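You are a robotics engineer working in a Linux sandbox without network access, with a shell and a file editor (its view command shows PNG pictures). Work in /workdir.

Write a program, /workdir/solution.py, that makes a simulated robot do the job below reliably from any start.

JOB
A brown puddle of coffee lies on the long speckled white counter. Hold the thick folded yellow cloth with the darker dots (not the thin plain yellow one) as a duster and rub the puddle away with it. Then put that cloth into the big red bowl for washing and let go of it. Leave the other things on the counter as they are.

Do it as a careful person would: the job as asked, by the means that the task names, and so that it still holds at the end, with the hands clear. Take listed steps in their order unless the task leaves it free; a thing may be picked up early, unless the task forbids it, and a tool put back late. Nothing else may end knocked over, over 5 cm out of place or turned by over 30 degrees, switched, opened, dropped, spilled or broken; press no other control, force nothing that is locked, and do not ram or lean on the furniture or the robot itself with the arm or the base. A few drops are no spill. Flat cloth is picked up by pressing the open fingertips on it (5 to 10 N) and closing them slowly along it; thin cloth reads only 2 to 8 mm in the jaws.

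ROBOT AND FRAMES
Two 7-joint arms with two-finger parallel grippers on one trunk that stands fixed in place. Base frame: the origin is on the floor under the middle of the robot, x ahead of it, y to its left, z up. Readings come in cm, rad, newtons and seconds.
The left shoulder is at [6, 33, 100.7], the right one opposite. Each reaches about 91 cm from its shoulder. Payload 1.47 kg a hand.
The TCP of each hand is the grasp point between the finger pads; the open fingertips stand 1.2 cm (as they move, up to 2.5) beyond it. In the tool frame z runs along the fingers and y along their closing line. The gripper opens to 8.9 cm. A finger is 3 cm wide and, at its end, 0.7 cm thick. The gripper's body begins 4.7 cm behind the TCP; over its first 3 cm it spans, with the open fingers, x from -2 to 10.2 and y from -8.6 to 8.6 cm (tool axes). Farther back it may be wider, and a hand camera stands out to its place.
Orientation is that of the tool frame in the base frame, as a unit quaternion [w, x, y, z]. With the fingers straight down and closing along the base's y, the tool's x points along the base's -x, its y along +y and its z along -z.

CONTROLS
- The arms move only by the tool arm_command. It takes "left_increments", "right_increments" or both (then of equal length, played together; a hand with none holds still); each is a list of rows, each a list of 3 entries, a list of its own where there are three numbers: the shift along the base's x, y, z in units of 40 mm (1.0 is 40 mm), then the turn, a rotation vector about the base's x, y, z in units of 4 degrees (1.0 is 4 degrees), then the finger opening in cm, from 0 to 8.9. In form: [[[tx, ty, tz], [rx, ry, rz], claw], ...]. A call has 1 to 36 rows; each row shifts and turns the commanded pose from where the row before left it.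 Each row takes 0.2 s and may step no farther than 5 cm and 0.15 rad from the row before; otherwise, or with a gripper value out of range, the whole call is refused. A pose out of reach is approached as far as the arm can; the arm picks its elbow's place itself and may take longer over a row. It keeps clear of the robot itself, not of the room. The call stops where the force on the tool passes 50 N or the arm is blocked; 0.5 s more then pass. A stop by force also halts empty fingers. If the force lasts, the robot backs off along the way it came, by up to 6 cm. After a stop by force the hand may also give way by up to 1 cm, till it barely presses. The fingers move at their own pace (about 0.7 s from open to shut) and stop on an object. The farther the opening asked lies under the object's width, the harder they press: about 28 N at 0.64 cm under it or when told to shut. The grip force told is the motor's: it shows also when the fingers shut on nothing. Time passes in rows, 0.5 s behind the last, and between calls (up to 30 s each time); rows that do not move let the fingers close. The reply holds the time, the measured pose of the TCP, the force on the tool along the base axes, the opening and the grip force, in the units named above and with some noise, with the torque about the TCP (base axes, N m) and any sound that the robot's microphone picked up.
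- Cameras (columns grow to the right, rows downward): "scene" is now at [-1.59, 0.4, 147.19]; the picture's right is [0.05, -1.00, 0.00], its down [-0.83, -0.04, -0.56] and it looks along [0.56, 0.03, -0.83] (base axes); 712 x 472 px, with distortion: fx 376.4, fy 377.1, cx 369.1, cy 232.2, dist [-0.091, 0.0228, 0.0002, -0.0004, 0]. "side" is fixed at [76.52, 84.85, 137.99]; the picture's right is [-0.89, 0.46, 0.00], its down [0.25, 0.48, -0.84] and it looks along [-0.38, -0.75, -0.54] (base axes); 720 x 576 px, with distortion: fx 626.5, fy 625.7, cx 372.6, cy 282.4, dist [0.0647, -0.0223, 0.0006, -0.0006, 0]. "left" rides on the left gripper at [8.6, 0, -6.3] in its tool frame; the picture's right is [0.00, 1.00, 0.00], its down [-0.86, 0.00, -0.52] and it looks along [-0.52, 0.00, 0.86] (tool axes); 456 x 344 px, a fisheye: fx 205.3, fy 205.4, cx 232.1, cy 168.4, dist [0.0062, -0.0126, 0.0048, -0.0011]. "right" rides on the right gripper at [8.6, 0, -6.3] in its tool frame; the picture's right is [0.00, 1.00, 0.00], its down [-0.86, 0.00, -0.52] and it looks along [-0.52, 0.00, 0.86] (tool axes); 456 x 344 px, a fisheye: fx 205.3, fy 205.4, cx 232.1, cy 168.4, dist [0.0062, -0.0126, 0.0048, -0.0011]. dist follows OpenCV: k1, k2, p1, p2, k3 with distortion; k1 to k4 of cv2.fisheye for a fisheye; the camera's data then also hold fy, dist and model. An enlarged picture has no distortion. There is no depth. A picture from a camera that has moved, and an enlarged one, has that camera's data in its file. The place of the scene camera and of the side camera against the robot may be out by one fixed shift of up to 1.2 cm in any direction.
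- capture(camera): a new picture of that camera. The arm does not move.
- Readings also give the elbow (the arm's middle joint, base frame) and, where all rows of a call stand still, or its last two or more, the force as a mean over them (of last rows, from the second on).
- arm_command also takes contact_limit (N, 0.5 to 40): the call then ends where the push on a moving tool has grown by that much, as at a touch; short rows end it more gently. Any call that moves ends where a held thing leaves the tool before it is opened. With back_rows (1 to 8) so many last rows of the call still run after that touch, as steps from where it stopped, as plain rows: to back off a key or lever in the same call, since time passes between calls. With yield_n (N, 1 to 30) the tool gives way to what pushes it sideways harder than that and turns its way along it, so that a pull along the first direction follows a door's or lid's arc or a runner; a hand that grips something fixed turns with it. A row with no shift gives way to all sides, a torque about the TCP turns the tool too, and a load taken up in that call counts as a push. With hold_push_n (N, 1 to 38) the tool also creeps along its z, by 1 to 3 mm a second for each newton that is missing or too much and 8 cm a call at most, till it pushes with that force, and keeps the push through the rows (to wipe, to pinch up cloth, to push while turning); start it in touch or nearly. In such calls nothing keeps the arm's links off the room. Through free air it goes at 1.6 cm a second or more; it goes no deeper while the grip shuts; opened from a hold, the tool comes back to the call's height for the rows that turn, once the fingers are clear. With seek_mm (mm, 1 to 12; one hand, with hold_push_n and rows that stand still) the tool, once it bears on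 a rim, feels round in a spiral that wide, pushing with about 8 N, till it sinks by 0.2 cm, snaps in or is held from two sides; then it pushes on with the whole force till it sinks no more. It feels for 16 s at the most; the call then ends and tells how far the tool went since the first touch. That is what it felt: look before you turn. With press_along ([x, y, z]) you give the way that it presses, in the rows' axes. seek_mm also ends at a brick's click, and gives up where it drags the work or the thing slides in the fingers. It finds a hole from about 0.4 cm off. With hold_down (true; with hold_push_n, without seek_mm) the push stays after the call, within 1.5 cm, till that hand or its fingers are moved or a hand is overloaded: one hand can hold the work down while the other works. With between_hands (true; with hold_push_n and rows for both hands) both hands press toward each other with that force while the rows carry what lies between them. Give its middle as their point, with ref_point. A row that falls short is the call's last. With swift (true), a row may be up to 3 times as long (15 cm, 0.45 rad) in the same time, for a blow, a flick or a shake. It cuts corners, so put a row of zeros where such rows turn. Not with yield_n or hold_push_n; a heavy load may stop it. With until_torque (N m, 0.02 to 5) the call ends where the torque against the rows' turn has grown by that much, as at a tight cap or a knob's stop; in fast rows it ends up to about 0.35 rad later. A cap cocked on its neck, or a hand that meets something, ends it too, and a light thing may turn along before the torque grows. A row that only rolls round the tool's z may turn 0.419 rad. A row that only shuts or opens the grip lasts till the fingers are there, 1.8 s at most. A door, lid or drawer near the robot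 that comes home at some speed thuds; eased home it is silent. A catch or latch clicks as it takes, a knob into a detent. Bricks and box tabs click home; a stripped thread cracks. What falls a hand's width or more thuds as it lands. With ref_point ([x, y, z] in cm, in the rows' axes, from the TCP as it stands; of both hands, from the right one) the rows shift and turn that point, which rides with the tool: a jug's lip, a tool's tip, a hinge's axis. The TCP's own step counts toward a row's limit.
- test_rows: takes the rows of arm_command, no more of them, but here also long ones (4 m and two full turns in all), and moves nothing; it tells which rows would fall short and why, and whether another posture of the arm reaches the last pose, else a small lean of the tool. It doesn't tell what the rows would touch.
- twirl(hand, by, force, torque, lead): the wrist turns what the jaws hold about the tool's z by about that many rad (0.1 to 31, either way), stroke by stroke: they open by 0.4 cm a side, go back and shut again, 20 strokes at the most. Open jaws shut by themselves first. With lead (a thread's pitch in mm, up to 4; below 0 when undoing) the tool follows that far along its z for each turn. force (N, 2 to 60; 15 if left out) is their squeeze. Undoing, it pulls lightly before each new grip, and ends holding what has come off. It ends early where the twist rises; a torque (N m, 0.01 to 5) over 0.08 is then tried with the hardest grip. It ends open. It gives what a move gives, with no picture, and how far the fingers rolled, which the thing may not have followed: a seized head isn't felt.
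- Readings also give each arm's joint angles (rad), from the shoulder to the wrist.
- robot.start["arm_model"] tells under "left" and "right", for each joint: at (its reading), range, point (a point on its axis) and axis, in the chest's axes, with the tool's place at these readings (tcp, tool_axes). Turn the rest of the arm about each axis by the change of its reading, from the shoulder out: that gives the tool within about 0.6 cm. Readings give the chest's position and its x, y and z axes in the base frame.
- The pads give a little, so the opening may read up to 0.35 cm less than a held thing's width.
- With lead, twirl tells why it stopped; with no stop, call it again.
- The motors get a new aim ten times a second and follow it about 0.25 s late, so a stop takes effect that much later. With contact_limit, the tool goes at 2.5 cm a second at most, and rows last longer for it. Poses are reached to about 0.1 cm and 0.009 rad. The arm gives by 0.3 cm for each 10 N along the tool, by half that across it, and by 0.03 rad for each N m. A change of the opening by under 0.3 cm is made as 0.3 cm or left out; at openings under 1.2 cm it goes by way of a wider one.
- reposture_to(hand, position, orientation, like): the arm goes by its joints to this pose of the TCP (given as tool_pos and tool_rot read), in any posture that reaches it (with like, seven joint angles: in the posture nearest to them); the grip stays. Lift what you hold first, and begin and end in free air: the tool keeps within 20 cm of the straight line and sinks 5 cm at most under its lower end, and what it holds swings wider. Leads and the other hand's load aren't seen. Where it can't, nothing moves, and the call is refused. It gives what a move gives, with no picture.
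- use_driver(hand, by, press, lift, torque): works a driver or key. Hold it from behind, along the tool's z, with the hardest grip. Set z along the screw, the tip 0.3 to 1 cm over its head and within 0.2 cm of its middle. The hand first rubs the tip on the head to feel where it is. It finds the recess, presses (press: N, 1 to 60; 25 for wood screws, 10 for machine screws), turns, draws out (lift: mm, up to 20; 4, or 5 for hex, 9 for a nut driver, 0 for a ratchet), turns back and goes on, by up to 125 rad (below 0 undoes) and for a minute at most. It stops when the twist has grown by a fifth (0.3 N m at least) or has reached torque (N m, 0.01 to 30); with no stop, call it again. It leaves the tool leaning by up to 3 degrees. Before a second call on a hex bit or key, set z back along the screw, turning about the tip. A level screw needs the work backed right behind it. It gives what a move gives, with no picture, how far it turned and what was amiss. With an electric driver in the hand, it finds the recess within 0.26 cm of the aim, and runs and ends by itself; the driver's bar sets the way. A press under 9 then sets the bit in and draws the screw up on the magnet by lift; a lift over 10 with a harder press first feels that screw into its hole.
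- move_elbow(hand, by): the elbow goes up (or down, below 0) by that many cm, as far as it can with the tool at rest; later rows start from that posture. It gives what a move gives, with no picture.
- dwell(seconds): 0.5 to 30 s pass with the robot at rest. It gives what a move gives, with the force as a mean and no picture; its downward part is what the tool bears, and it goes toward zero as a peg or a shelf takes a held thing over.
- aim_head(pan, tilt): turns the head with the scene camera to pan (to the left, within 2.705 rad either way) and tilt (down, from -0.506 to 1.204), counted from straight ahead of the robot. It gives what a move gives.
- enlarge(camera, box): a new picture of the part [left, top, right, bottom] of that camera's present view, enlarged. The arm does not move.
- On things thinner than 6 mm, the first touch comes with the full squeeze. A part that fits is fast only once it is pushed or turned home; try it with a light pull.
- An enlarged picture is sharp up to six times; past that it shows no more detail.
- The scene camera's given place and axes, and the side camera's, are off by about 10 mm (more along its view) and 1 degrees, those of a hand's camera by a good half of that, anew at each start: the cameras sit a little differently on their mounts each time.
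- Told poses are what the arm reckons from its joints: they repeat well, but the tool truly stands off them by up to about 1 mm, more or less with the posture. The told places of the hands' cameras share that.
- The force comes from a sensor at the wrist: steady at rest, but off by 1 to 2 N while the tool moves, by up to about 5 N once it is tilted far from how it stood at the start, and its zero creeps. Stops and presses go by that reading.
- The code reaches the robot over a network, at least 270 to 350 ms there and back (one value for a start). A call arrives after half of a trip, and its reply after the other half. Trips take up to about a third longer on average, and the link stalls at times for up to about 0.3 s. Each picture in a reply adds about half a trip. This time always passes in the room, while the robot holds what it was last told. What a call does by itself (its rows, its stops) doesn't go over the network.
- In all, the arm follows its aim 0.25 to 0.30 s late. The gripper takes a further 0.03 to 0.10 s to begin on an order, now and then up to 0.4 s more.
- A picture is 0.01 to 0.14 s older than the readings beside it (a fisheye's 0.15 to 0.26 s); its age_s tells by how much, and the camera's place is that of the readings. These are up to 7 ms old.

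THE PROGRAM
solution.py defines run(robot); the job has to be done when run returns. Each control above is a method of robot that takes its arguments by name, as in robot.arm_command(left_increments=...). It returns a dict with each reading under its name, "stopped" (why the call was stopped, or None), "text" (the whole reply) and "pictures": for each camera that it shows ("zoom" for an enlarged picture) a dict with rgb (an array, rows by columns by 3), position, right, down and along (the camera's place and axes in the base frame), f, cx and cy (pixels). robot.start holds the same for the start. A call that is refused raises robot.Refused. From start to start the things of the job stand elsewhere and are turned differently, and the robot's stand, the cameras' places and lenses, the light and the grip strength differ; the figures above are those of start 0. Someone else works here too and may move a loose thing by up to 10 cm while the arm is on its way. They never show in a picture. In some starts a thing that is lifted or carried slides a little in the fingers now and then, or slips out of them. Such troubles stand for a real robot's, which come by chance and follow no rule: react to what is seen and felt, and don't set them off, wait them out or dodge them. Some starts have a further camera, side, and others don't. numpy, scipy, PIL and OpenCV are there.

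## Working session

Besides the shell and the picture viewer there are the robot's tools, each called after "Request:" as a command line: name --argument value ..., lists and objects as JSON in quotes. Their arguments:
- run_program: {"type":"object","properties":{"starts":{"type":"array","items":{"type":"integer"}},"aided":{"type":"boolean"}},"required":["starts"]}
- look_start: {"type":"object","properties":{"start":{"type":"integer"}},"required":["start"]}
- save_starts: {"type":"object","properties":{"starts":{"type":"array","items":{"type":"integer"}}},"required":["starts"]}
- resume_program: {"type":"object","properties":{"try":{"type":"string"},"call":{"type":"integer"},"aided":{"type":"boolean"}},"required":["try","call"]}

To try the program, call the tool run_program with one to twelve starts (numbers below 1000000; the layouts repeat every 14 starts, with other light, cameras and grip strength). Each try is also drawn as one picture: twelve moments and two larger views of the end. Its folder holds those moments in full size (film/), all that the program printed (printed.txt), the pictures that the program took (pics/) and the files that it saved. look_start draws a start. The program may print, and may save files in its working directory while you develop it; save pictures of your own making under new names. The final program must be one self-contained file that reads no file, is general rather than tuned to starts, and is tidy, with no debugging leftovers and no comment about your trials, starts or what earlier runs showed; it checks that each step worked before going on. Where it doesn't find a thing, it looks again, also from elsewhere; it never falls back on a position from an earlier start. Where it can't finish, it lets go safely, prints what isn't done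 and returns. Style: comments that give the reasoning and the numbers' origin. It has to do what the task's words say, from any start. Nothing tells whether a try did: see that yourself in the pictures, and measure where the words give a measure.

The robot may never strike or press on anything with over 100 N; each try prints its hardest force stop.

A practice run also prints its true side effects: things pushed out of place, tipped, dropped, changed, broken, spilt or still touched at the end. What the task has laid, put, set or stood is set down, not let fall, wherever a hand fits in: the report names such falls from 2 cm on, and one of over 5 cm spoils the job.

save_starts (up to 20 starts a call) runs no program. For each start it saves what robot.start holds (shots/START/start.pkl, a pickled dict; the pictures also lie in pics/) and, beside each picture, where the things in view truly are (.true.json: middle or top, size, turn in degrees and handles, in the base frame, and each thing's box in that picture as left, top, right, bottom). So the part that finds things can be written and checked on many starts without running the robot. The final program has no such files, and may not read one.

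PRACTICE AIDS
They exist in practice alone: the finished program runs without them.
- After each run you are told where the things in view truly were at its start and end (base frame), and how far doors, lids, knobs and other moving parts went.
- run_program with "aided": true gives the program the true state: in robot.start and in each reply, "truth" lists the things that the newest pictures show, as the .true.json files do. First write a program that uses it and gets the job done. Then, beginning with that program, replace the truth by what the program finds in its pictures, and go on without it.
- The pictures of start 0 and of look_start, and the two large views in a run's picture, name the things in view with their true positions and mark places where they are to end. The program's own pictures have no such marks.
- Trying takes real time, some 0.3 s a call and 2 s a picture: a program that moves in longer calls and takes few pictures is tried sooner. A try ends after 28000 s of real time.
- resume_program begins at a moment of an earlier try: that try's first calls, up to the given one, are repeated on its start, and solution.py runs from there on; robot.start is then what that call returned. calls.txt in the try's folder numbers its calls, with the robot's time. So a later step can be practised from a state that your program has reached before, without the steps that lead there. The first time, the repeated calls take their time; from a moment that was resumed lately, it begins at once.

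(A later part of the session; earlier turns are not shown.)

View /workdir/v/scene0.png

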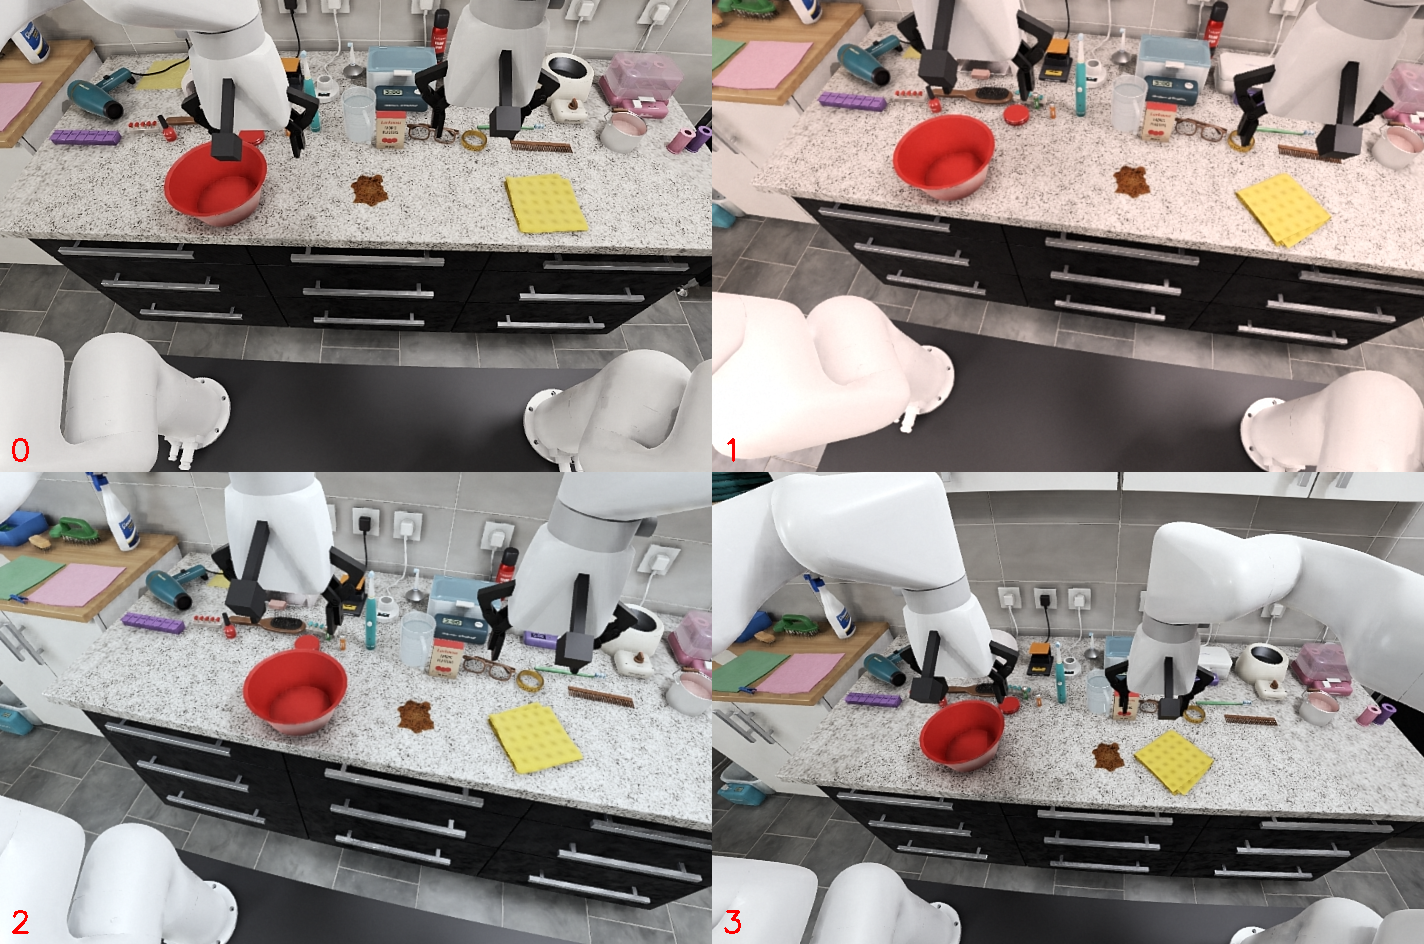

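View /workdir/v/scene1.png

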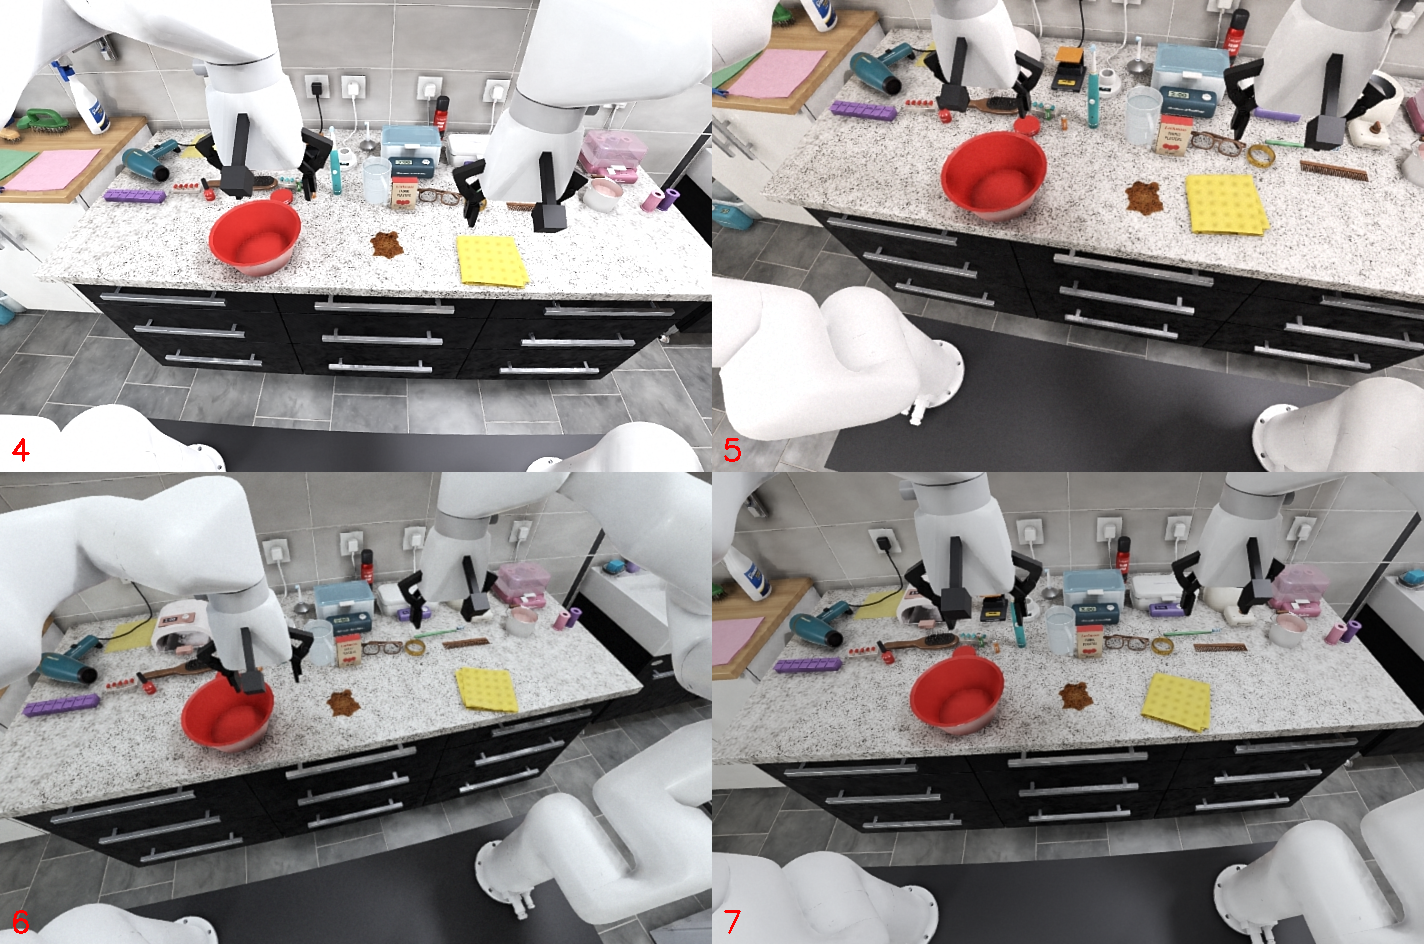

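View /workdir/v/scene2.png

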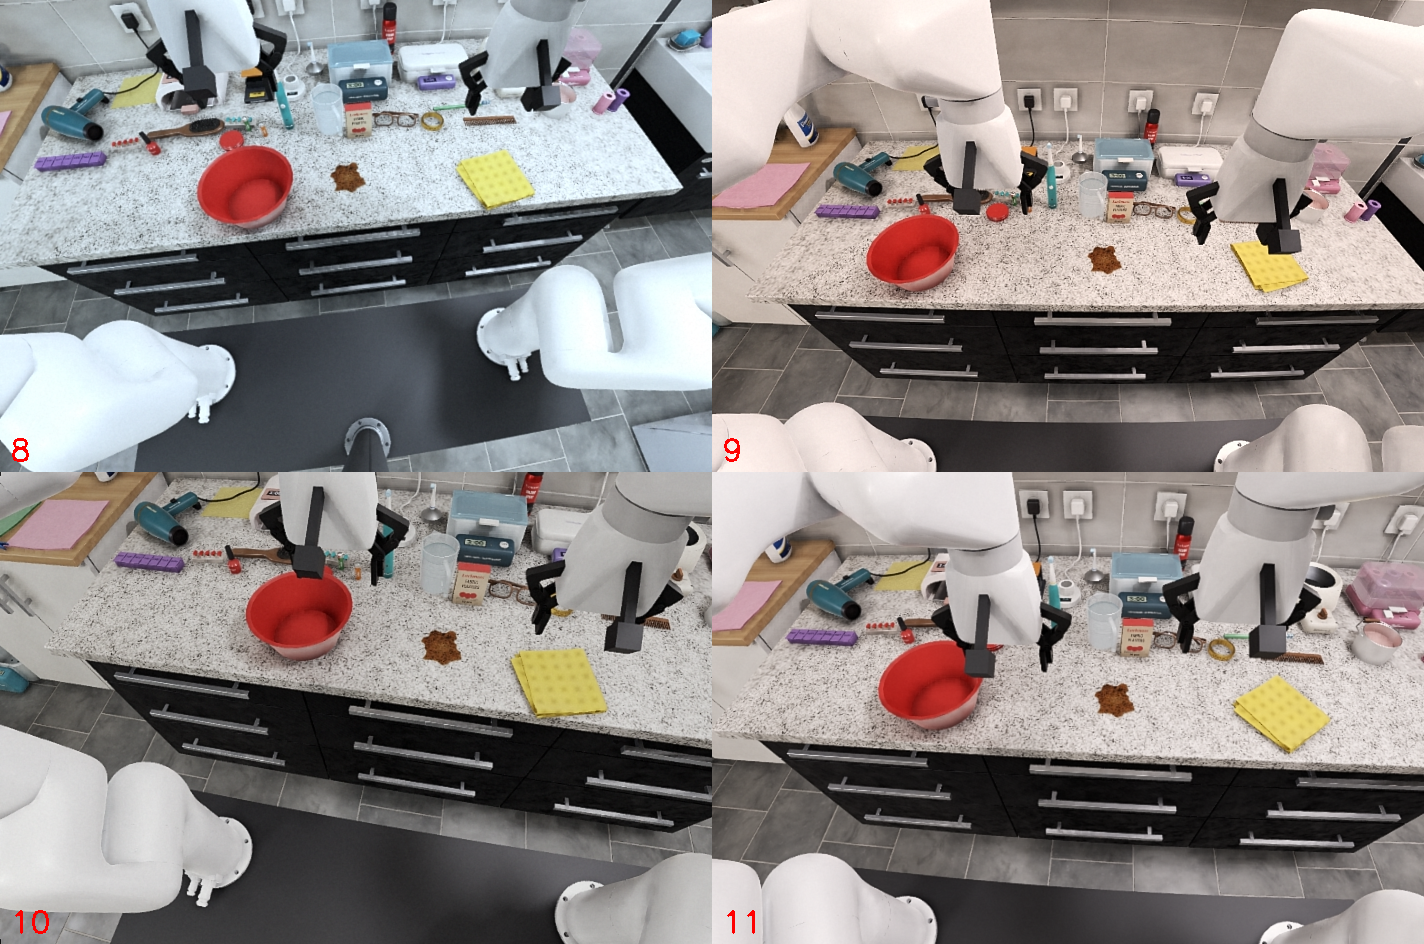

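View /workdir/v/scene3.png

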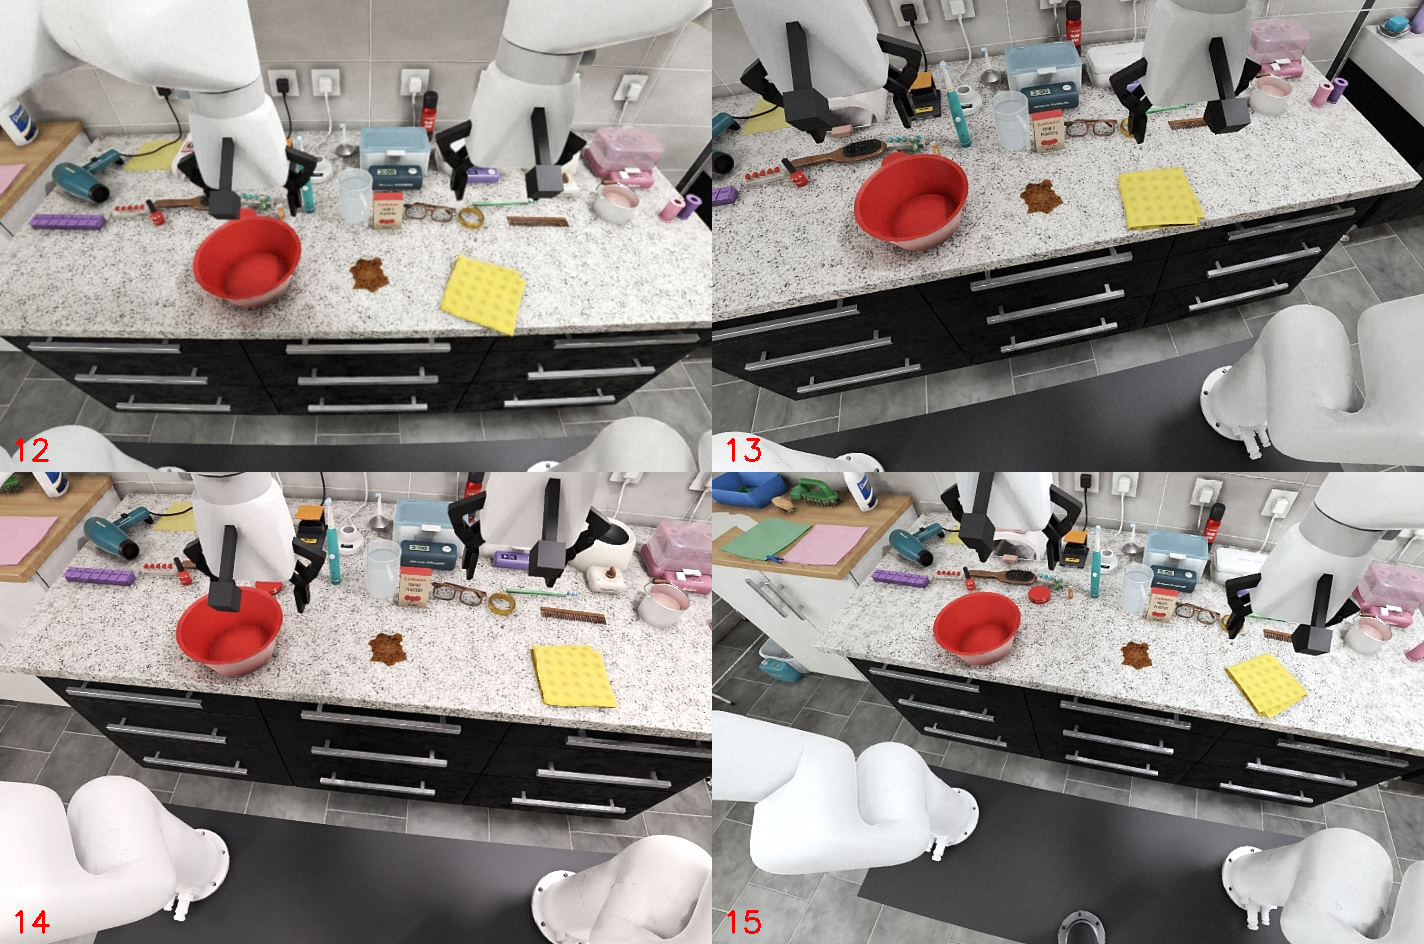

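```bash
cd /workdir; python3 -c "
import pickle,json,cv2,numpy as np
ims=[]
for i in [1,3,5,8]:
    im=pickle.load(open(f'shots/{i}/start.pkl','rb'))['pictures']['side']['rgb'][:,:,::-1].copy()
    ims.append(cv2.resize(im,(720,576)))
cv2.imwrite(f'v/a.png',np.vstack([np.hstack(ims[:2]),np.hstack(ims[2:])]))
for i in range(20):
    s=pickle.load(open(f'shots/{i}/start.pkl','rb'))['pictures']
    print(i,s['side']['position'],s['side']['rgb'].shape,s['scene']['rgb'].shape,s['scene']['f'],s['left']['f'],s['left']['rgb'].shape)
"
```

```text
0 [ 76.52  84.85 137.99] (576, 720, 3) (472, 712, 3) 376.4 205.3 (344, 456, 3)
1 [ 85.31 -85.51 115.7 ] (576, 720, 3) (472, 712, 3) 375.4 205.3 (344, 456, 3)
2 [ 40.73 -74.68 134.54] (576, 720, 3) (472, 712, 3) 376.1 205.3 (344, 456, 3)
3 [  3.79  84.05 123.1 ] (576, 720, 3) (472, 712, 3) 306.1 205.3 (344, 456, 3)
4 [ -1.95  70.24 123.18] (576, 720, 3) (472, 712, 3) 336.9 205.3 (344, 456, 3)
5 [ 83.72 -64.45 122.26] (576, 720, 3) (472, 712, 3) 378.3 205.3 (344, 456, 3)
6 [ 86.12  69.15 124.39] (576, 720, 3) (472, 712, 3) 317.3 205.3 (344, 456, 3)
7 [  85.17 -113.83  132.26] (576, 720, 3) (472, 712, 3) 336.1 205.3 (344, 456, 3)
8 [  91.33 -118.27  134.74] (576, 720, 3) (472, 712, 3) 319.8 205.3 (344, 456, 3)
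9 [ 67.6   90.   137.92] (576, 720, 3) (472, 712, 3) 328.9 205.3 (344, 456, 3)
10 [ 78.02  78.84 124.17] (576, 720, 3) (472, 712, 3) 400.6 205.3 (344, 456, 3)
11 [ 31.18  89.73 132.92] (576, 720, 3) (472, 712, 3) 379.6 205.3 (344, 456, 3)
12 [ 90.17 -68.51 119.  ] (576, 720, 3) (472, 712, 3) 373.5 205.3 (344, 456, 3)
13 [ 57.01  70.43 135.8 ] (576, 720, 3) (472, 712, 3) 398.8 205.3 (344, 456, 3)
14 [ 34.38 -92.23 122.95] (576, 720, 3) (472, 712, 3) 393.3 205.3 (344, 456, 3)
15 [ 81.13 -82.6  133.57] (576, 720, 3) (472, 712, 3) 314.4 205.3 (344, 456, 3)
16 [ 92.36 -65.8  119.63] (576, 720, 3) (472, 712, 3) 351.5 205.3 (344, 456, 3)
17 [  82.12 -102.72  138.73] (576, 720, 3) (472, 712, 3) 394.1 205.3 (344, 456, 3)
18 [ 83.62  80.51 117.58] (576, 720, 3) (472, 712, 3) 315.3 205.3 (344, 456, 3)
19 [ 67.05 -73.86 115.04] (576, 720, 3) (472, 712, 3) 405.9 205.3 (344, 456, 3)
```

View /workdir/v/a.png

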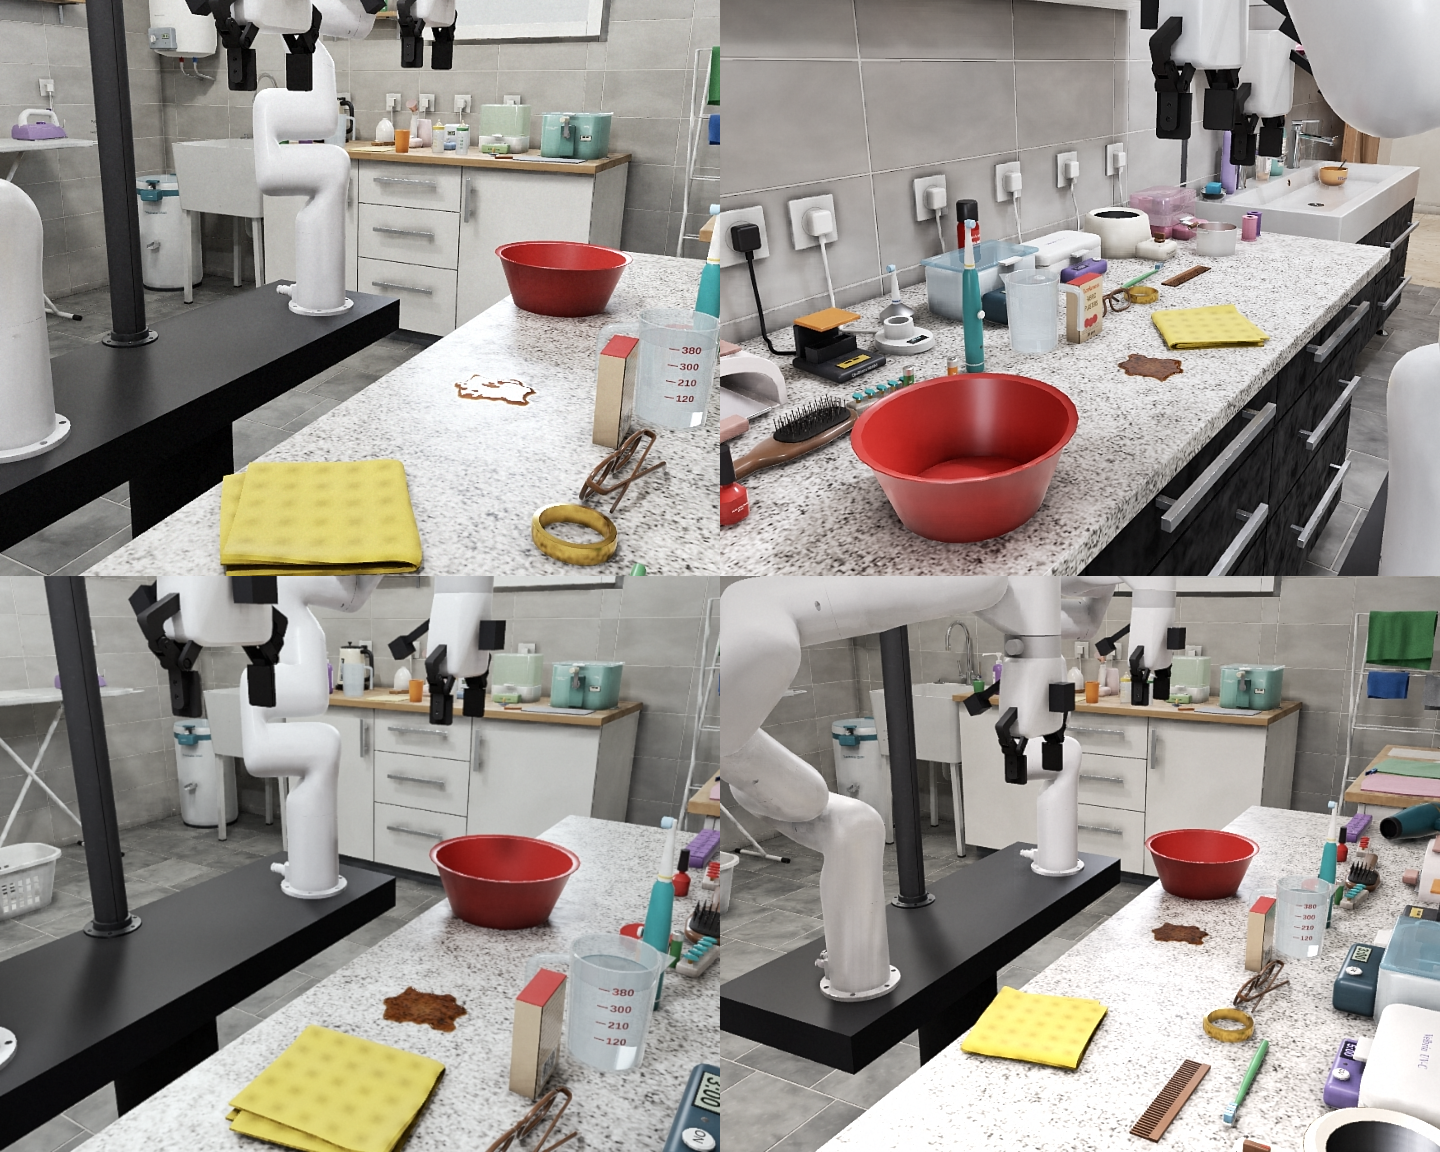

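```bash
cd /workdir; cat > lib0.py <<'EOF'
import numpy as np, cv2
from scipy.spatial.transform import Rotation as Rot

def down(yaw):
    return Rot.from_euler('z', yaw, degrees=True) * Rot.from_quat([0, 1, 0, 0])

class Bot:
    def __init__(s, robot):
        s.r = robot; s.s = dict(robot.start)
        s.claw = {h: (8.9 if s.s[h+'_gripper_width'] > 3 else 0.0) for h in ('left', 'right')}
    def upd(s, rep):
        s.s.update(rep); return rep
    def pos(s, h): return np.array(s.s[h+'_tool_pos'], float)
    def rot(s, h):
        w, x, y, z = s.s[h+'_tool_rot']; return Rot.from_quat([x, y, z, w])
    def show(s, h, tag=''):
        print(tag, h, 't', s.s['clock'], 'p', s.s[h+'_tool_pos'], 'F', s.s[h+'_contact_force'], 'T', s.s[h+'_ft_torque'], 'w', s.s[h+'_gripper_width'], 'g', s.s[h+'_grasp_force'], 'stop', s.s['stopped'])
    def rows(s, h, rows, **kw):
        rep = s.upd(s.r.arm_command(**{h+'_increments': rows}, **kw)); s.claw[h] = rows[-1][2]
        return rep
    def plan(s, h, p, R=None, step=3.0, claw=None):
        d = np.array(p, float) - s.pos(h)
        rv = np.zeros(3) if R is None else (R * s.rot(h).inv()).as_rotvec()
        n = int(max(1, np.ceil(np.linalg.norm(d)/step), np.ceil(np.linalg.norm(rv)/0.12)))
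        c = s.claw[h] if claw is None else claw
        return [[(d/n/4).tolist(), (np.degrees(rv)/n/4).tolist(), c]]*n
    def go(s, h, p, R=None, step=3.0, claw=None, **kw):
        rows = s.plan(h, p, R, step, claw)
        for i in range(0, len(rows), 36):
            rep = s.rows(h, rows[i:i+36], **kw)
            if rep['stopped']: break
        return rep
    def zoom(s, cam, pt, half):
        p = s.r.capture(camera=cam)['pictures'][cam]
        u = project(p, np.array([pt], float))[0]
        r = half*p['f']/np.linalg.norm(np.array(pt)-p['position'])
        H, W = p['rgb'].shape[:2]
        box = [int(max(0, u[0]-r*1.3)), int(max(0, u[1]-r)), int(min(W, u[0]+r*1.3)), int(min(H, u[1]+r))]
        try:
            return s.r.enlarge(camera=cam, box=box)['pictures']['zoom']
        except Exception as e: print('zoom', e)

def project(p, P):
    d = np.asarray(P, float) - p['position']
    x, y, z = d@p['right'], d@p['down'], d@p['along']
    k = p.get('dist'); m = p.get('model')
    if m == 'fisheye':
        r = np.hypot(x, y)+1e-9; t = np.arctan2(r, z)
        td = t*(1+k[0]*t**2+k[1]*t**4+k[2]*t**6+k[3]*t**8)
        a, b = x/r*td, y/r*td
    else:
        a, b = x/z, y/z
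        if k is not None:
            r2 = a*a+b*b; g = 1+k[0]*r2+k[1]*r2**2+k[4]*r2**3
            a, b = a*g+2*k[2]*a*b+k[3]*(r2+2*a*a), b*g+k[2]*(r2+2*b*b)+2*k[3]*a*b
    return np.stack([p['f']*a+p['cx'], p.get('fy', p['f'])*b+p['cy']], -1)

def truth(rep, name):
    t = rep['truth']; t = t['things'] if isinstance(t, dict) else t
    return [a for a in t if a['name'] == name][0]
Z = [0, 0, 0]
EOF
cat > e1.py <<'EOF'
def run(robot):
    b = Bot(robot); h = 'right'
    print(robot.start['truth'])
    c = truth(robot.start, 'folded cleaning cloth')
    yaw = (c['yaw']+45) % 90-45
    x, y, _ = c['centre']
    b.zoom('scene', c['centre'], 14)
    b.zoom('scene', [53, 0, 80], 10)
    rep = b.go(h, [x, y, 95], down(yaw)); print(rep['text'], rep.keys(), list(rep['pictures']))
    robot.capture(camera=h)
    b.go(h, [x, y, 85.5]); b.show(h)
    rep = b.go(h, [x, y, 80], step=0.3, contact_limit=3); print(rep['text'])
    b.rows(h, [[Z, Z, 8.9]]*5, hold_push_n=7); b.show(h)
    b.zoom('side', c['centre'], 14)
    rep = b.rows(h, [[Z, Z, float(w)] for w in np.linspace(8.5, 0, 18)]+[[Z, Z, 0]]*3, hold_push_n=7); print(rep['text'])
    b.zoom('side', c['centre'], 14)
    robot.capture(camera=h)
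    b.go(h, b.pos(h)+[0, 0, 4], step=1); b.show(h)
    b.zoom('side', c['centre'], 14)
    b.go(h, [x, y, 100], step=2); b.show(h)
    b.zoom('side', b.pos(h), 16)
    b.zoom('scene', b.pos(h), 16)
    rep = robot.capture(camera=h); print(rep['truth'])
EOF
cat lib0.py e1.py > solution.py
```

```text
(no output)
```

Request:
run_program --starts '[0]' --aided true

```text
start 0: the program ran to its end; ended at 34 s after 24 calls; force stops 0; side effects: none; picture: runs/002_start0/film.png
truly, at the start (base frame, cm): folded cleaning cloth middle [52.3, -37.7, 81.0], turned 95.0 degrees; drip bowl middle [51.1, 35.8, 84.5], turned 109.0 degrees; worn toothbrush head middle [75.8, 18.0, 99.2], turned -90.0 degrees
truly, at the end (base frame, cm): folded cleaning cloth middle [52.6, -40.4, 81.0], turned 95.0 degrees; drip bowl middle [51.1, 35.8, 84.5], turned 109.0 degrees; comb middle [71.0, -41.5, 80.2], turned -92.0 degrees; bangle middle [72.0, -23.8, 80.8], turned -180.0 degrees; toothbrush middle [77.8, -34.5, 80.8], turned -88.0 degrees; folded glasses middle [74.0, -13.0, 82.1], turned -100.0 degrees; wax warmer dial middle [83.4, -52.0, 84.5], turned to -0.0 degrees (shut 0.0, open 180.0); wax pot middle [74.5, -63.5, 83.1], turned -90.0 degrees; ultraviolet steriliser start button middle [87.9, -32.5, 83.3], slid to -0.0 (shut 0.0, open 0.3); wax pot handle middle [79.7, -63.5, 85.6], turned to -90.0 degrees (shut -90.0, open 90.0); worn toothbrush head middle [75.8, 18.0, 99.2], turned -90.0 degrees; fabric plasters box middle [70.1, -1.9, 85.0], turned -89.0 degrees; counter top right drawer middle [70.8, -58.0, 65.1], slid to 0.0 (shut 0.0, open 55.0)
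truly, parts that move: wax warmer dial turns from 0 (shut) to 180 (open) degrees: -0 at the start, -0 to -0 on the way, -0 at the end; ultraviolet steriliser start button slides from 0 (shut) to 3 (open) mm: -0 at the start, -0 to -0 on the way, -0 at the end; wax pot handle turns from -90 (shut) to 90 (open) degrees: -90 at the start, -90 to -90 on the way, -90 at the end; counter top right drawer slides from 0 (shut) to 550 (open) mm: 0 at the start, 0 to 0 on the way, 0 at the end; ultrasonic cleaner start button slides from 0 (shut) to 3 (open) mm: -0 at the start, -0 to -0 on the way, -0 at the end
2.183, -0.709, 0.934, -2.819]
right_elbow: [14.82, -48.41, 124.6]
right joints allow a turn about the tool's z of: [6.283, -0.349]
chest position: [-0.0, -0.0, 100.7]
chest axes: [[1.0, 0.0, 0.0001], [0.0, 1.0, -0.0001], [-0.0001, 0.0001, 1.0]]
head pan, tilt: [0.045, 0.977]
 right t 27.6 p [52.22, -37.73, 88.13] F [0.0, 0.2, 0.3] T [-0.03, 0.0, 0.0] w 0.0 g 0.2 stop None
 right t 30.9 p [52.3, -37.76, 100.03] F [0.1, 0.2, 0.0] T [-0.02, 0.01, 0.0] w 0.0 g 0.1 stop None
[{'name': 'folded cleaning cloth', 'centre': [52.6, -40.4, 81.0], 'size': [16.1, 16.8, 2.0], 'yaw': 95.0, 'tilt': 0, 'foot_top_z': [79.9, 82.1]}, {'name': 'drip bowl', 'centre': [51.1, 35.8, 84.5], 'size': [22.4, 21.8, 9.1], 'yaw': 109.0, 'tilt': 0, 'foot_top_z': [80.0, 89.1]}, {'name': 'comb', 'centre': [71.0, -41.5, 80.2], 'size': [16.0, 3.3, 0.5], 'yaw': -92.0, 'tilt': 0, 'foot_top_z': [80.0, 80.5]}, {'name': 'bangle', 'centre': [72.0, -23.8, 80.8], 'size': [6.8, 6.5, 1.6], 'yaw': -180.0, 'tilt': 0, 'foot_top_z': [80.0, 81.6]}, {'name': 'toothbrush', 'centre': [77.8, -34.5, 80.8], 'size': [18.4, 1.1, 1.6], 'yaw': -88.0, 'tilt': 0, 'foot_top_z': [80.0, 81.6]}, {'name': 'folded glasses', 'centre': [74.0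, -13.0, 82.1], 'size': [13.8, 5.0, 4.1], 'yaw': -100.0, 'tilt': 0, 'foot_top_z': [80.0, 84.1]}, {'name': 'wax warmer dial', 'centre': [83.4, -52.0, 84.5], 'handles': [[83.4, -52.0, 85.1]], 'moves': 'turns', 'axis': [0.0, 0.0, -1.0], 'pivot': [83.4, -52.0, 83.6], 'now': -0.0, 'shut_open': [0.0, 180.0]}, {'name': 'wax pot', 'centre': [74.5, -63.5, 83.1], 'size': [9.4, 9.2, 6.2], 'yaw': -90.0, 'tilt': 0, 'foot_top_z': [80.0, 86.2]}, {'name': 'ultraviolet steriliser start button', 'centre': [87.9, -32.5, 83.3], 'handles': [[87.9, -32.5, 83.6]], 'moves': 'slides', 'axis': [0.0, 0.0, -1.0], 'now': -0.0, 'shut_open': [0.0, 0.3]}, {'name': 'wax pot handle', 'centre': [79.7, -63.5, 85.6], 'handles': [[80.5, -63.5, 85.6]], 'moves': 'turns', 'axis': [0.0, -1.0, 0.0], 'pivot': [74.5, -63.5, 85.6], 'now': -90.0, 'shut_open': [-90.0, 90.0]}, {'name': 'worn toothbrush head', 'centre': [75.8, 18.0, 99.2], 'size': [1.4, 1.8, 7.0], 'yaw': -90.0, 'tilt': 0, 'foot_top_z': [95.6, 102.7]}, {'name': 'fabric plasters box', 'centre': [70.1, -1.9, 85.0], 'size': [7.0, 2.6, 10.0], 'yaw': -89.0, 'tilt': 0, 'foot_top_z': [80.0, 90.0]}, {'name': 'counter top right drawer', 'centre': [70.8, -58.0, 65.1], 'handles': [[42.3, -58.3, 69.1]], 'moves': 'slides', 'axis': [-1.0, 0.0, 0.0], 'now': 0.0, 'shut_open': [0.0, 55.0]}]
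```

```bash
cd /workdir; cd runs/002_start0; ls . pics film; cat calls.txt | cut -c1-200; cut -c1-400 printed.txt | grep -v -e chest -e left_
```

```text
.:
calls.txt
film
film.png
pics
printed.txt
solution.py

film:
00_0s.png
01_0s.png
02_0s.png
03_1s.png
04_8s.png
05_13s.png
06_13s.png
07_24s.png
08_31s.png
09_32s.png
10_32s.png
11_34s.png

pics:
000_left.json
000_left.png
000_right.json
000_right.png
000_scene.json
000_scene.png
000_side.json
000_side.png
001_scene.json
001_scene.png
002_zoom.json
002_zoom.png
003_scene.json
003_scene.png
004_zoom.json
004_zoom.png
006_right.json
006_right.png
011_side.json
011_side.png
013_zoom.json
013_zoom.png
016_side.json
016_side.png
017_zoom.json
017_zoom.png
018_right.json
018_right.png
020_side.json
020_side.png
021_zoom.json
021_zoom.png
024_side.json
024_side.png
025_zoom.json
025_zoom.png
026_scene.json
026_scene.png
027_zoom.json
027_zoom.png
028_right.json
028_right.png
1 0.2 s capture
2 0.7 s enlarge
3 1.2 s capture
4 1.8 s enlarge
5 5.3 s arm_command
6 5.6 s capture
7 7.6 s arm_command
8 10.4 s arm_command
9 12.4 s arm_command
10 12.7 s capture
11 13.3 s enlarge
12 24.4 s arm_command
13 24.7 s capture
14 25.2 s enlarge
15 25.8 s capture
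16 27.6 s arm_command
17 28.0 s capture
18 28.5 s enlarge
19 30.9 s arm_command
20 31.2 s capture
21 31.7 s enlarge
22 32.2 s capture
23 32.8 s enlarge
24 33.3 s capture
[{'name': 'folded cleaning cloth', 'centre': [52.3, -37.7, 81.0], 'size': [16.1, 16.8, 2.0], 'yaw': 95.0, 'tilt': 0, 'foot_top_z': [79.9, 82.1]}, {'name': 'drip bowl', 'centre': [51.1, 35.8, 84.5], 'size': [22.4, 21.8, 9.1], 'yaw': 109.0, 'tilt': 0, 'foot_top_z': [80.0, 89.1]}, {'name': 'worn toothbrush head', 'centre': [75.8, 18.0, 99.2], 'size': [1.4, 1.8, 7.0], 'yaw': -90.0, 'tilt': 0, 'foot_to
clock: 5.3
right_tool_pos: [52.36, -37.6, 95.07]
right_tool_rot: [0.0, -0.044, 0.999, 0.002]
right_contact_force: [0.5, 0.7, 0.2]
right_ft_torque: [-0.08, 0.07, -0.01]
right_gripper_width: 8.88
right_grasp_force: 0.1
right_joint angles: [1.545, -0.312, -1.541, 2.072, -0.347, 1.103, -3.061]
right_elbow: [10.99, -42.01, 128.59]
right joints allow a turn about the tool's z of: [6.283, -0.524]
 right t 7.6 p [52.24, -37.81, 85.48] F [0.2, 0.1, 0.0] T [-0.02, 0.03, 0.0] w 8.88 g 0.0 stop None
clock: 10.4
right_tool_pos: [52.25, -37.7, 83.22]
right_tool_rot: [0.001, -0.042, 0.999, 0.001]
right_contact_force: [0.3, 0.0, 0.3]
right_ft_torque: [0.01, 0.03, 0.01]
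right_gripper_width: 8.88
right_grasp_force: 0.0
right_joint angles: [1.826, -0.579, -1.859, 2.194, -0.726, 0.906, -2.812]
right_elbow: [15.2, -48.51, 124.39]
right joints allow a turn about the tool's z of: [6.283, -0.349]
head pan, tilt: [0.045, 0.977]
stopped in row 10 (right hand): the force on the tool changed by as much as was asked; the commanded pose now lies on the row's line, as far along as the tool got
 right t 12.4 p [52.33, -37.7, 83.22] F [-0.2, -0.4, 6.3] T [-0.03, 0.14, 0.01] w 8.92 g 0.5 stop None
clock: 24.4
right_tool_pos: [52.37, -37.69, 84.47]
right_tool_rot: [0.002, -0.042, 0.999, 0.001]
right_contact_force: [-0.4, 1.4, 6.4]
right_mean force: [-0.33, 1.2, 8.01]
right_ft_torque: [0.02, 0.07, -0.01]
right_gripper_width: 0.0
right_grasp_force: 0.8
right_joint angles: [1.798, -0.574, -1.819, 2.183, -0.709, 0.934, -2.819]
right_elbow: [14.82, -48.41, 124.6]
right joints allow a turn about the tool's z of: [6.283, -0.349]
head pan, tilt: [0.045, 0.977]
 right t 27.6 p [52.22, -37.73, 88.13] F [0.0, 0.2, 0.3] T [-0.03, 0.0, 0.0] w 0.0 g 0.2 stop None
 right t 30.9 p [52.3, -37.76, 100.03] F [0.1, 0.2, 0.0] T [-0.02, 0.01, 0.0] w 0.0 g 0.1 stop None
[{'name': 'folded cleaning cloth', 'centre': [52.6, -40.4, 81.0], 'size': [16.1, 16.8, 2.0], 'yaw': 95.0, 'tilt': 0, 'foot_top_z': [79.9, 82.1]}, {'name': 'drip bowl', 'centre': [51.1, 35.8, 84.5], 'size': [22.4, 21.8, 9.1], 'yaw': 109.0, 'tilt': 0, 'foot_top_z': [80.0, 89.1]}, {'name': 'comb', 'centre': [71.0, -41.5, 80.2], 'size': [16.0, 3.3, 0.5], 'yaw': -92.0, 'tilt': 0, 'foot_top_z': [80.0, 8
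```

View /workdir/runs/002_start0/film.png

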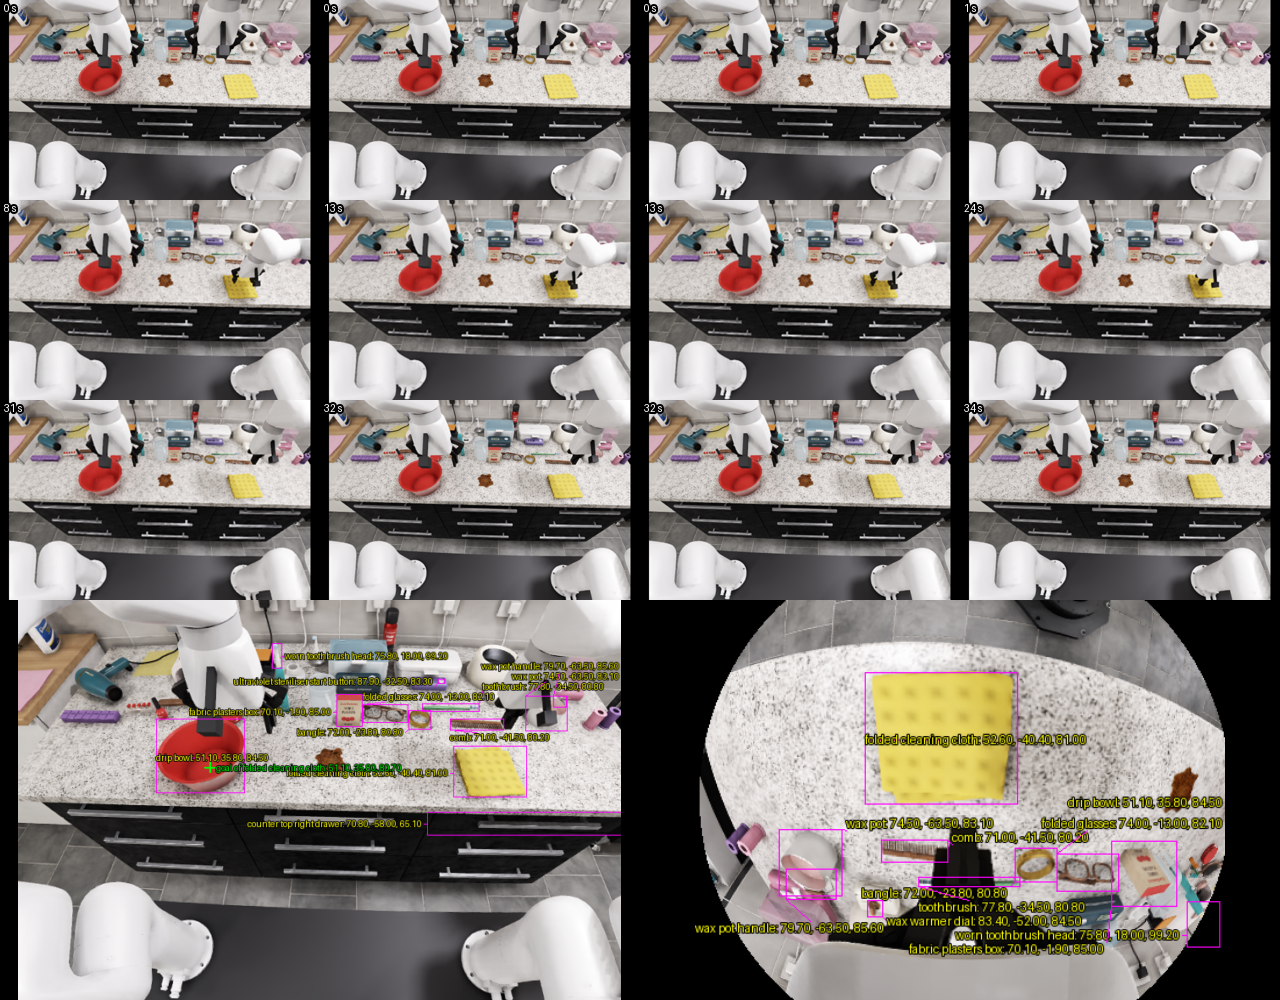

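```bash
cd /workdir; cat > mont.py <<'EOF'
import sys,cv2,numpy as np
out=sys.argv[1]; cols=int(sys.argv[2]); W=int(sys.argv[3]); ims=[]
H=int(W*0.76)
for f in sys.argv[4:]:
    im=cv2.imread(f); s=min(W/im.shape[1],H/im.shape[0]); im=cv2.resize(im,None,fx=s,fy=s,interpolation=cv2.INTER_AREA if s<1 else cv2.INTER_CUBIC)
    c=np.zeros((H,W,3),np.uint8); c[:im.shape[0],:im.shape[1]]=im[:H,:W]
    cv2.putText(c,'/'.join(f.split('/')[-3:]).replace('/pics','')[:-4],(4,16),0,0.5,(255,0,0),2); ims.append(c)
while len(ims)%cols: ims.append(np.zeros((H,W,3),np.uint8))
cv2.imwrite(out,np.vstack([np.hstack(ims[i:i+cols]) for i in range(0,len(ims),cols)]))
EOF
P=runs/002_start0/pics; python3 mont.py v/a.png 3 520 $P/002_zoom.png $P/004_zoom.png $P/006_right.png $P/013_zoom.png $P/017_zoom.png $P/018_right.png; cat $P/002_zoom.json; file $P/002_zoom.png
```

```text
{"position": [-1.59, 0.4, 147.19], "right": [0.0459, -0.9989, 0.0], "down": [-0.8284, -0.0381, -0.5588], "along": [0.5582, 0.0257, -0.8293], "f": 1516.8, "cx": -383.5, "cy": 354.1, "age_s": 0.048}bash: file: command not found
```

View /workdir/v/a.png

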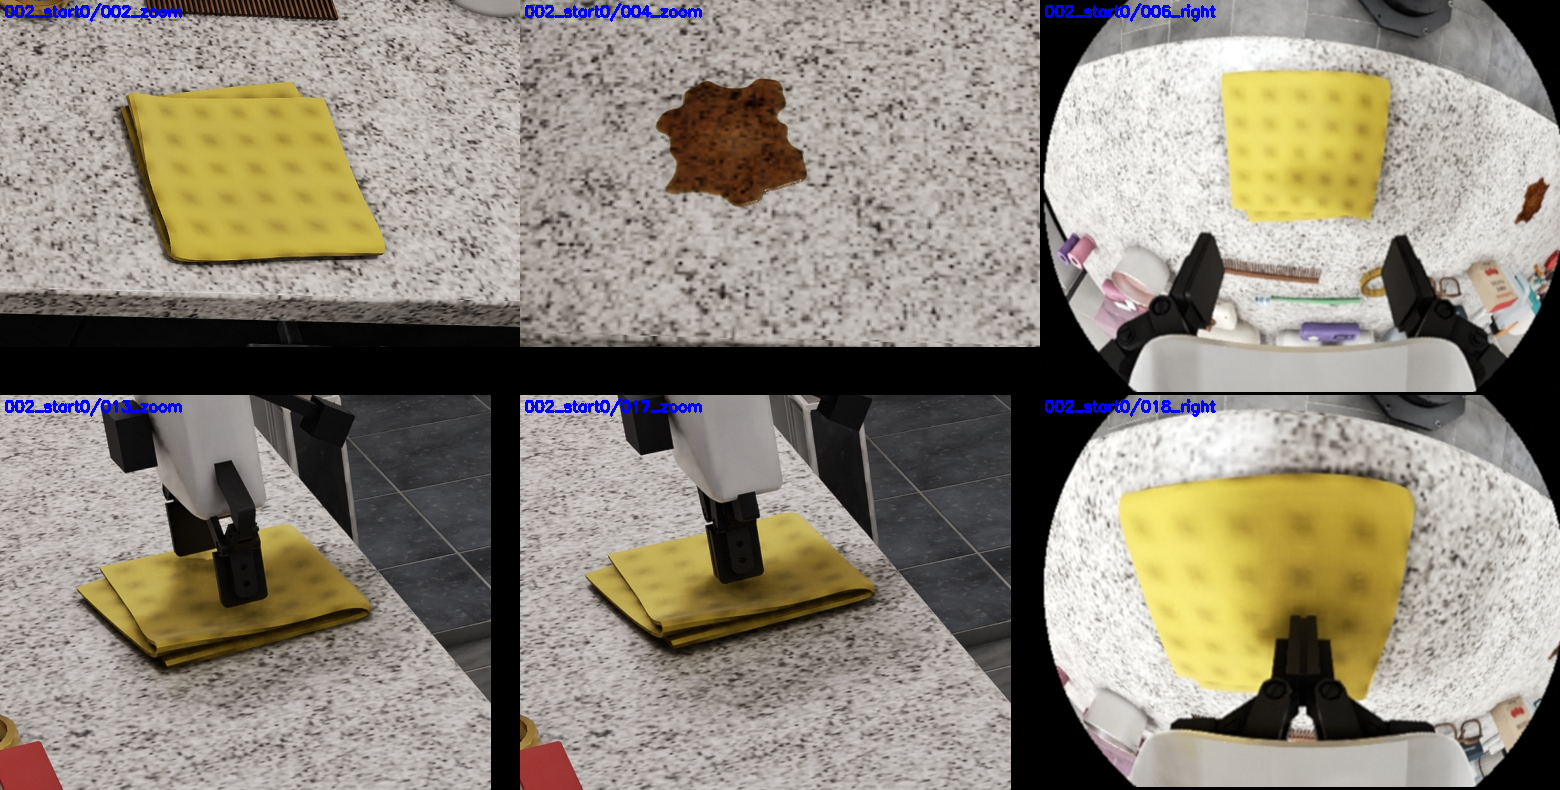

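```bash
cd /workdir; cat > e2.py <<'EOF'
def cloth(robot, cam='scene'):
    c = truth(robot.capture(camera=cam), 'folded cleaning cloth'); print({k: c[k] for k in c if k != 'box'}); return c
def pinch(b, h, x, y, yaw, F, n, w0=8.9):
    b.go(h, [x, y, 88], down(yaw), claw=w0)
    b.go(h, [x, y, 84.5])
    b.go(h, [x, y, 80], step=0.3, contact_limit=3); b.show(h, 'touch')
    b.rows(h, [[Z, Z, w0]]*5, hold_push_n=F); b.show(h, 'press')
    b.rows(h, [[Z, Z, float(w)] for w in np.linspace(w0, 0, n+1)[1:]]+[[Z, Z, 0]]*3, hold_push_n=F); b.show(h, 'shut')
    b.zoom('side', b.pos(h), 14)
    b.go(h, b.pos(h)+[0, 0, 4], step=1); b.show(h, 'lift')
    if b.s[h+'_gripper_width'] > 0.1:
        b.zoom('side', b.pos(h), 14); return True
def run(robot):
    b = Bot(robot); h = 'right'
    c = cloth(robot)
    yaw = (c['yaw']+45) % 90-45
    b.go(h, [*c['centre'][:2], 95], down(yaw))
    for dy, F, n in [(-90, 9, 28), (-90, 20, 10), (0, 20, 10), (-45, 10, 15)]:
        x, y, _ = c['centre']
        if pinch(b, h, x, y, yaw+dy, F, n): return
        c = cloth(robot)
    # slide over the edge
    x, y, _ = c['centre']
    b.go(h, [x+2, y, 88], down(yaw), claw=6)
    b.go(h, [x+2, y, 80], step=0.3, contact_limit=3); b.show(h, 'touch')
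    b.rows(h, [[Z, Z, 6]]*4+[[[-0.125, 0, 0], Z, 6]]*18, hold_push_n=7); b.show(h, 'slid')
    b.go(h, b.pos(h)+[0, 0, 8])
    c = cloth(robot)
    b.zoom('side', c['centre'], 14)
    b.zoom('scene', c['centre'], 14)
EOF
cat lib0.py e2.py > solution.py
```

```text
(no output)
```

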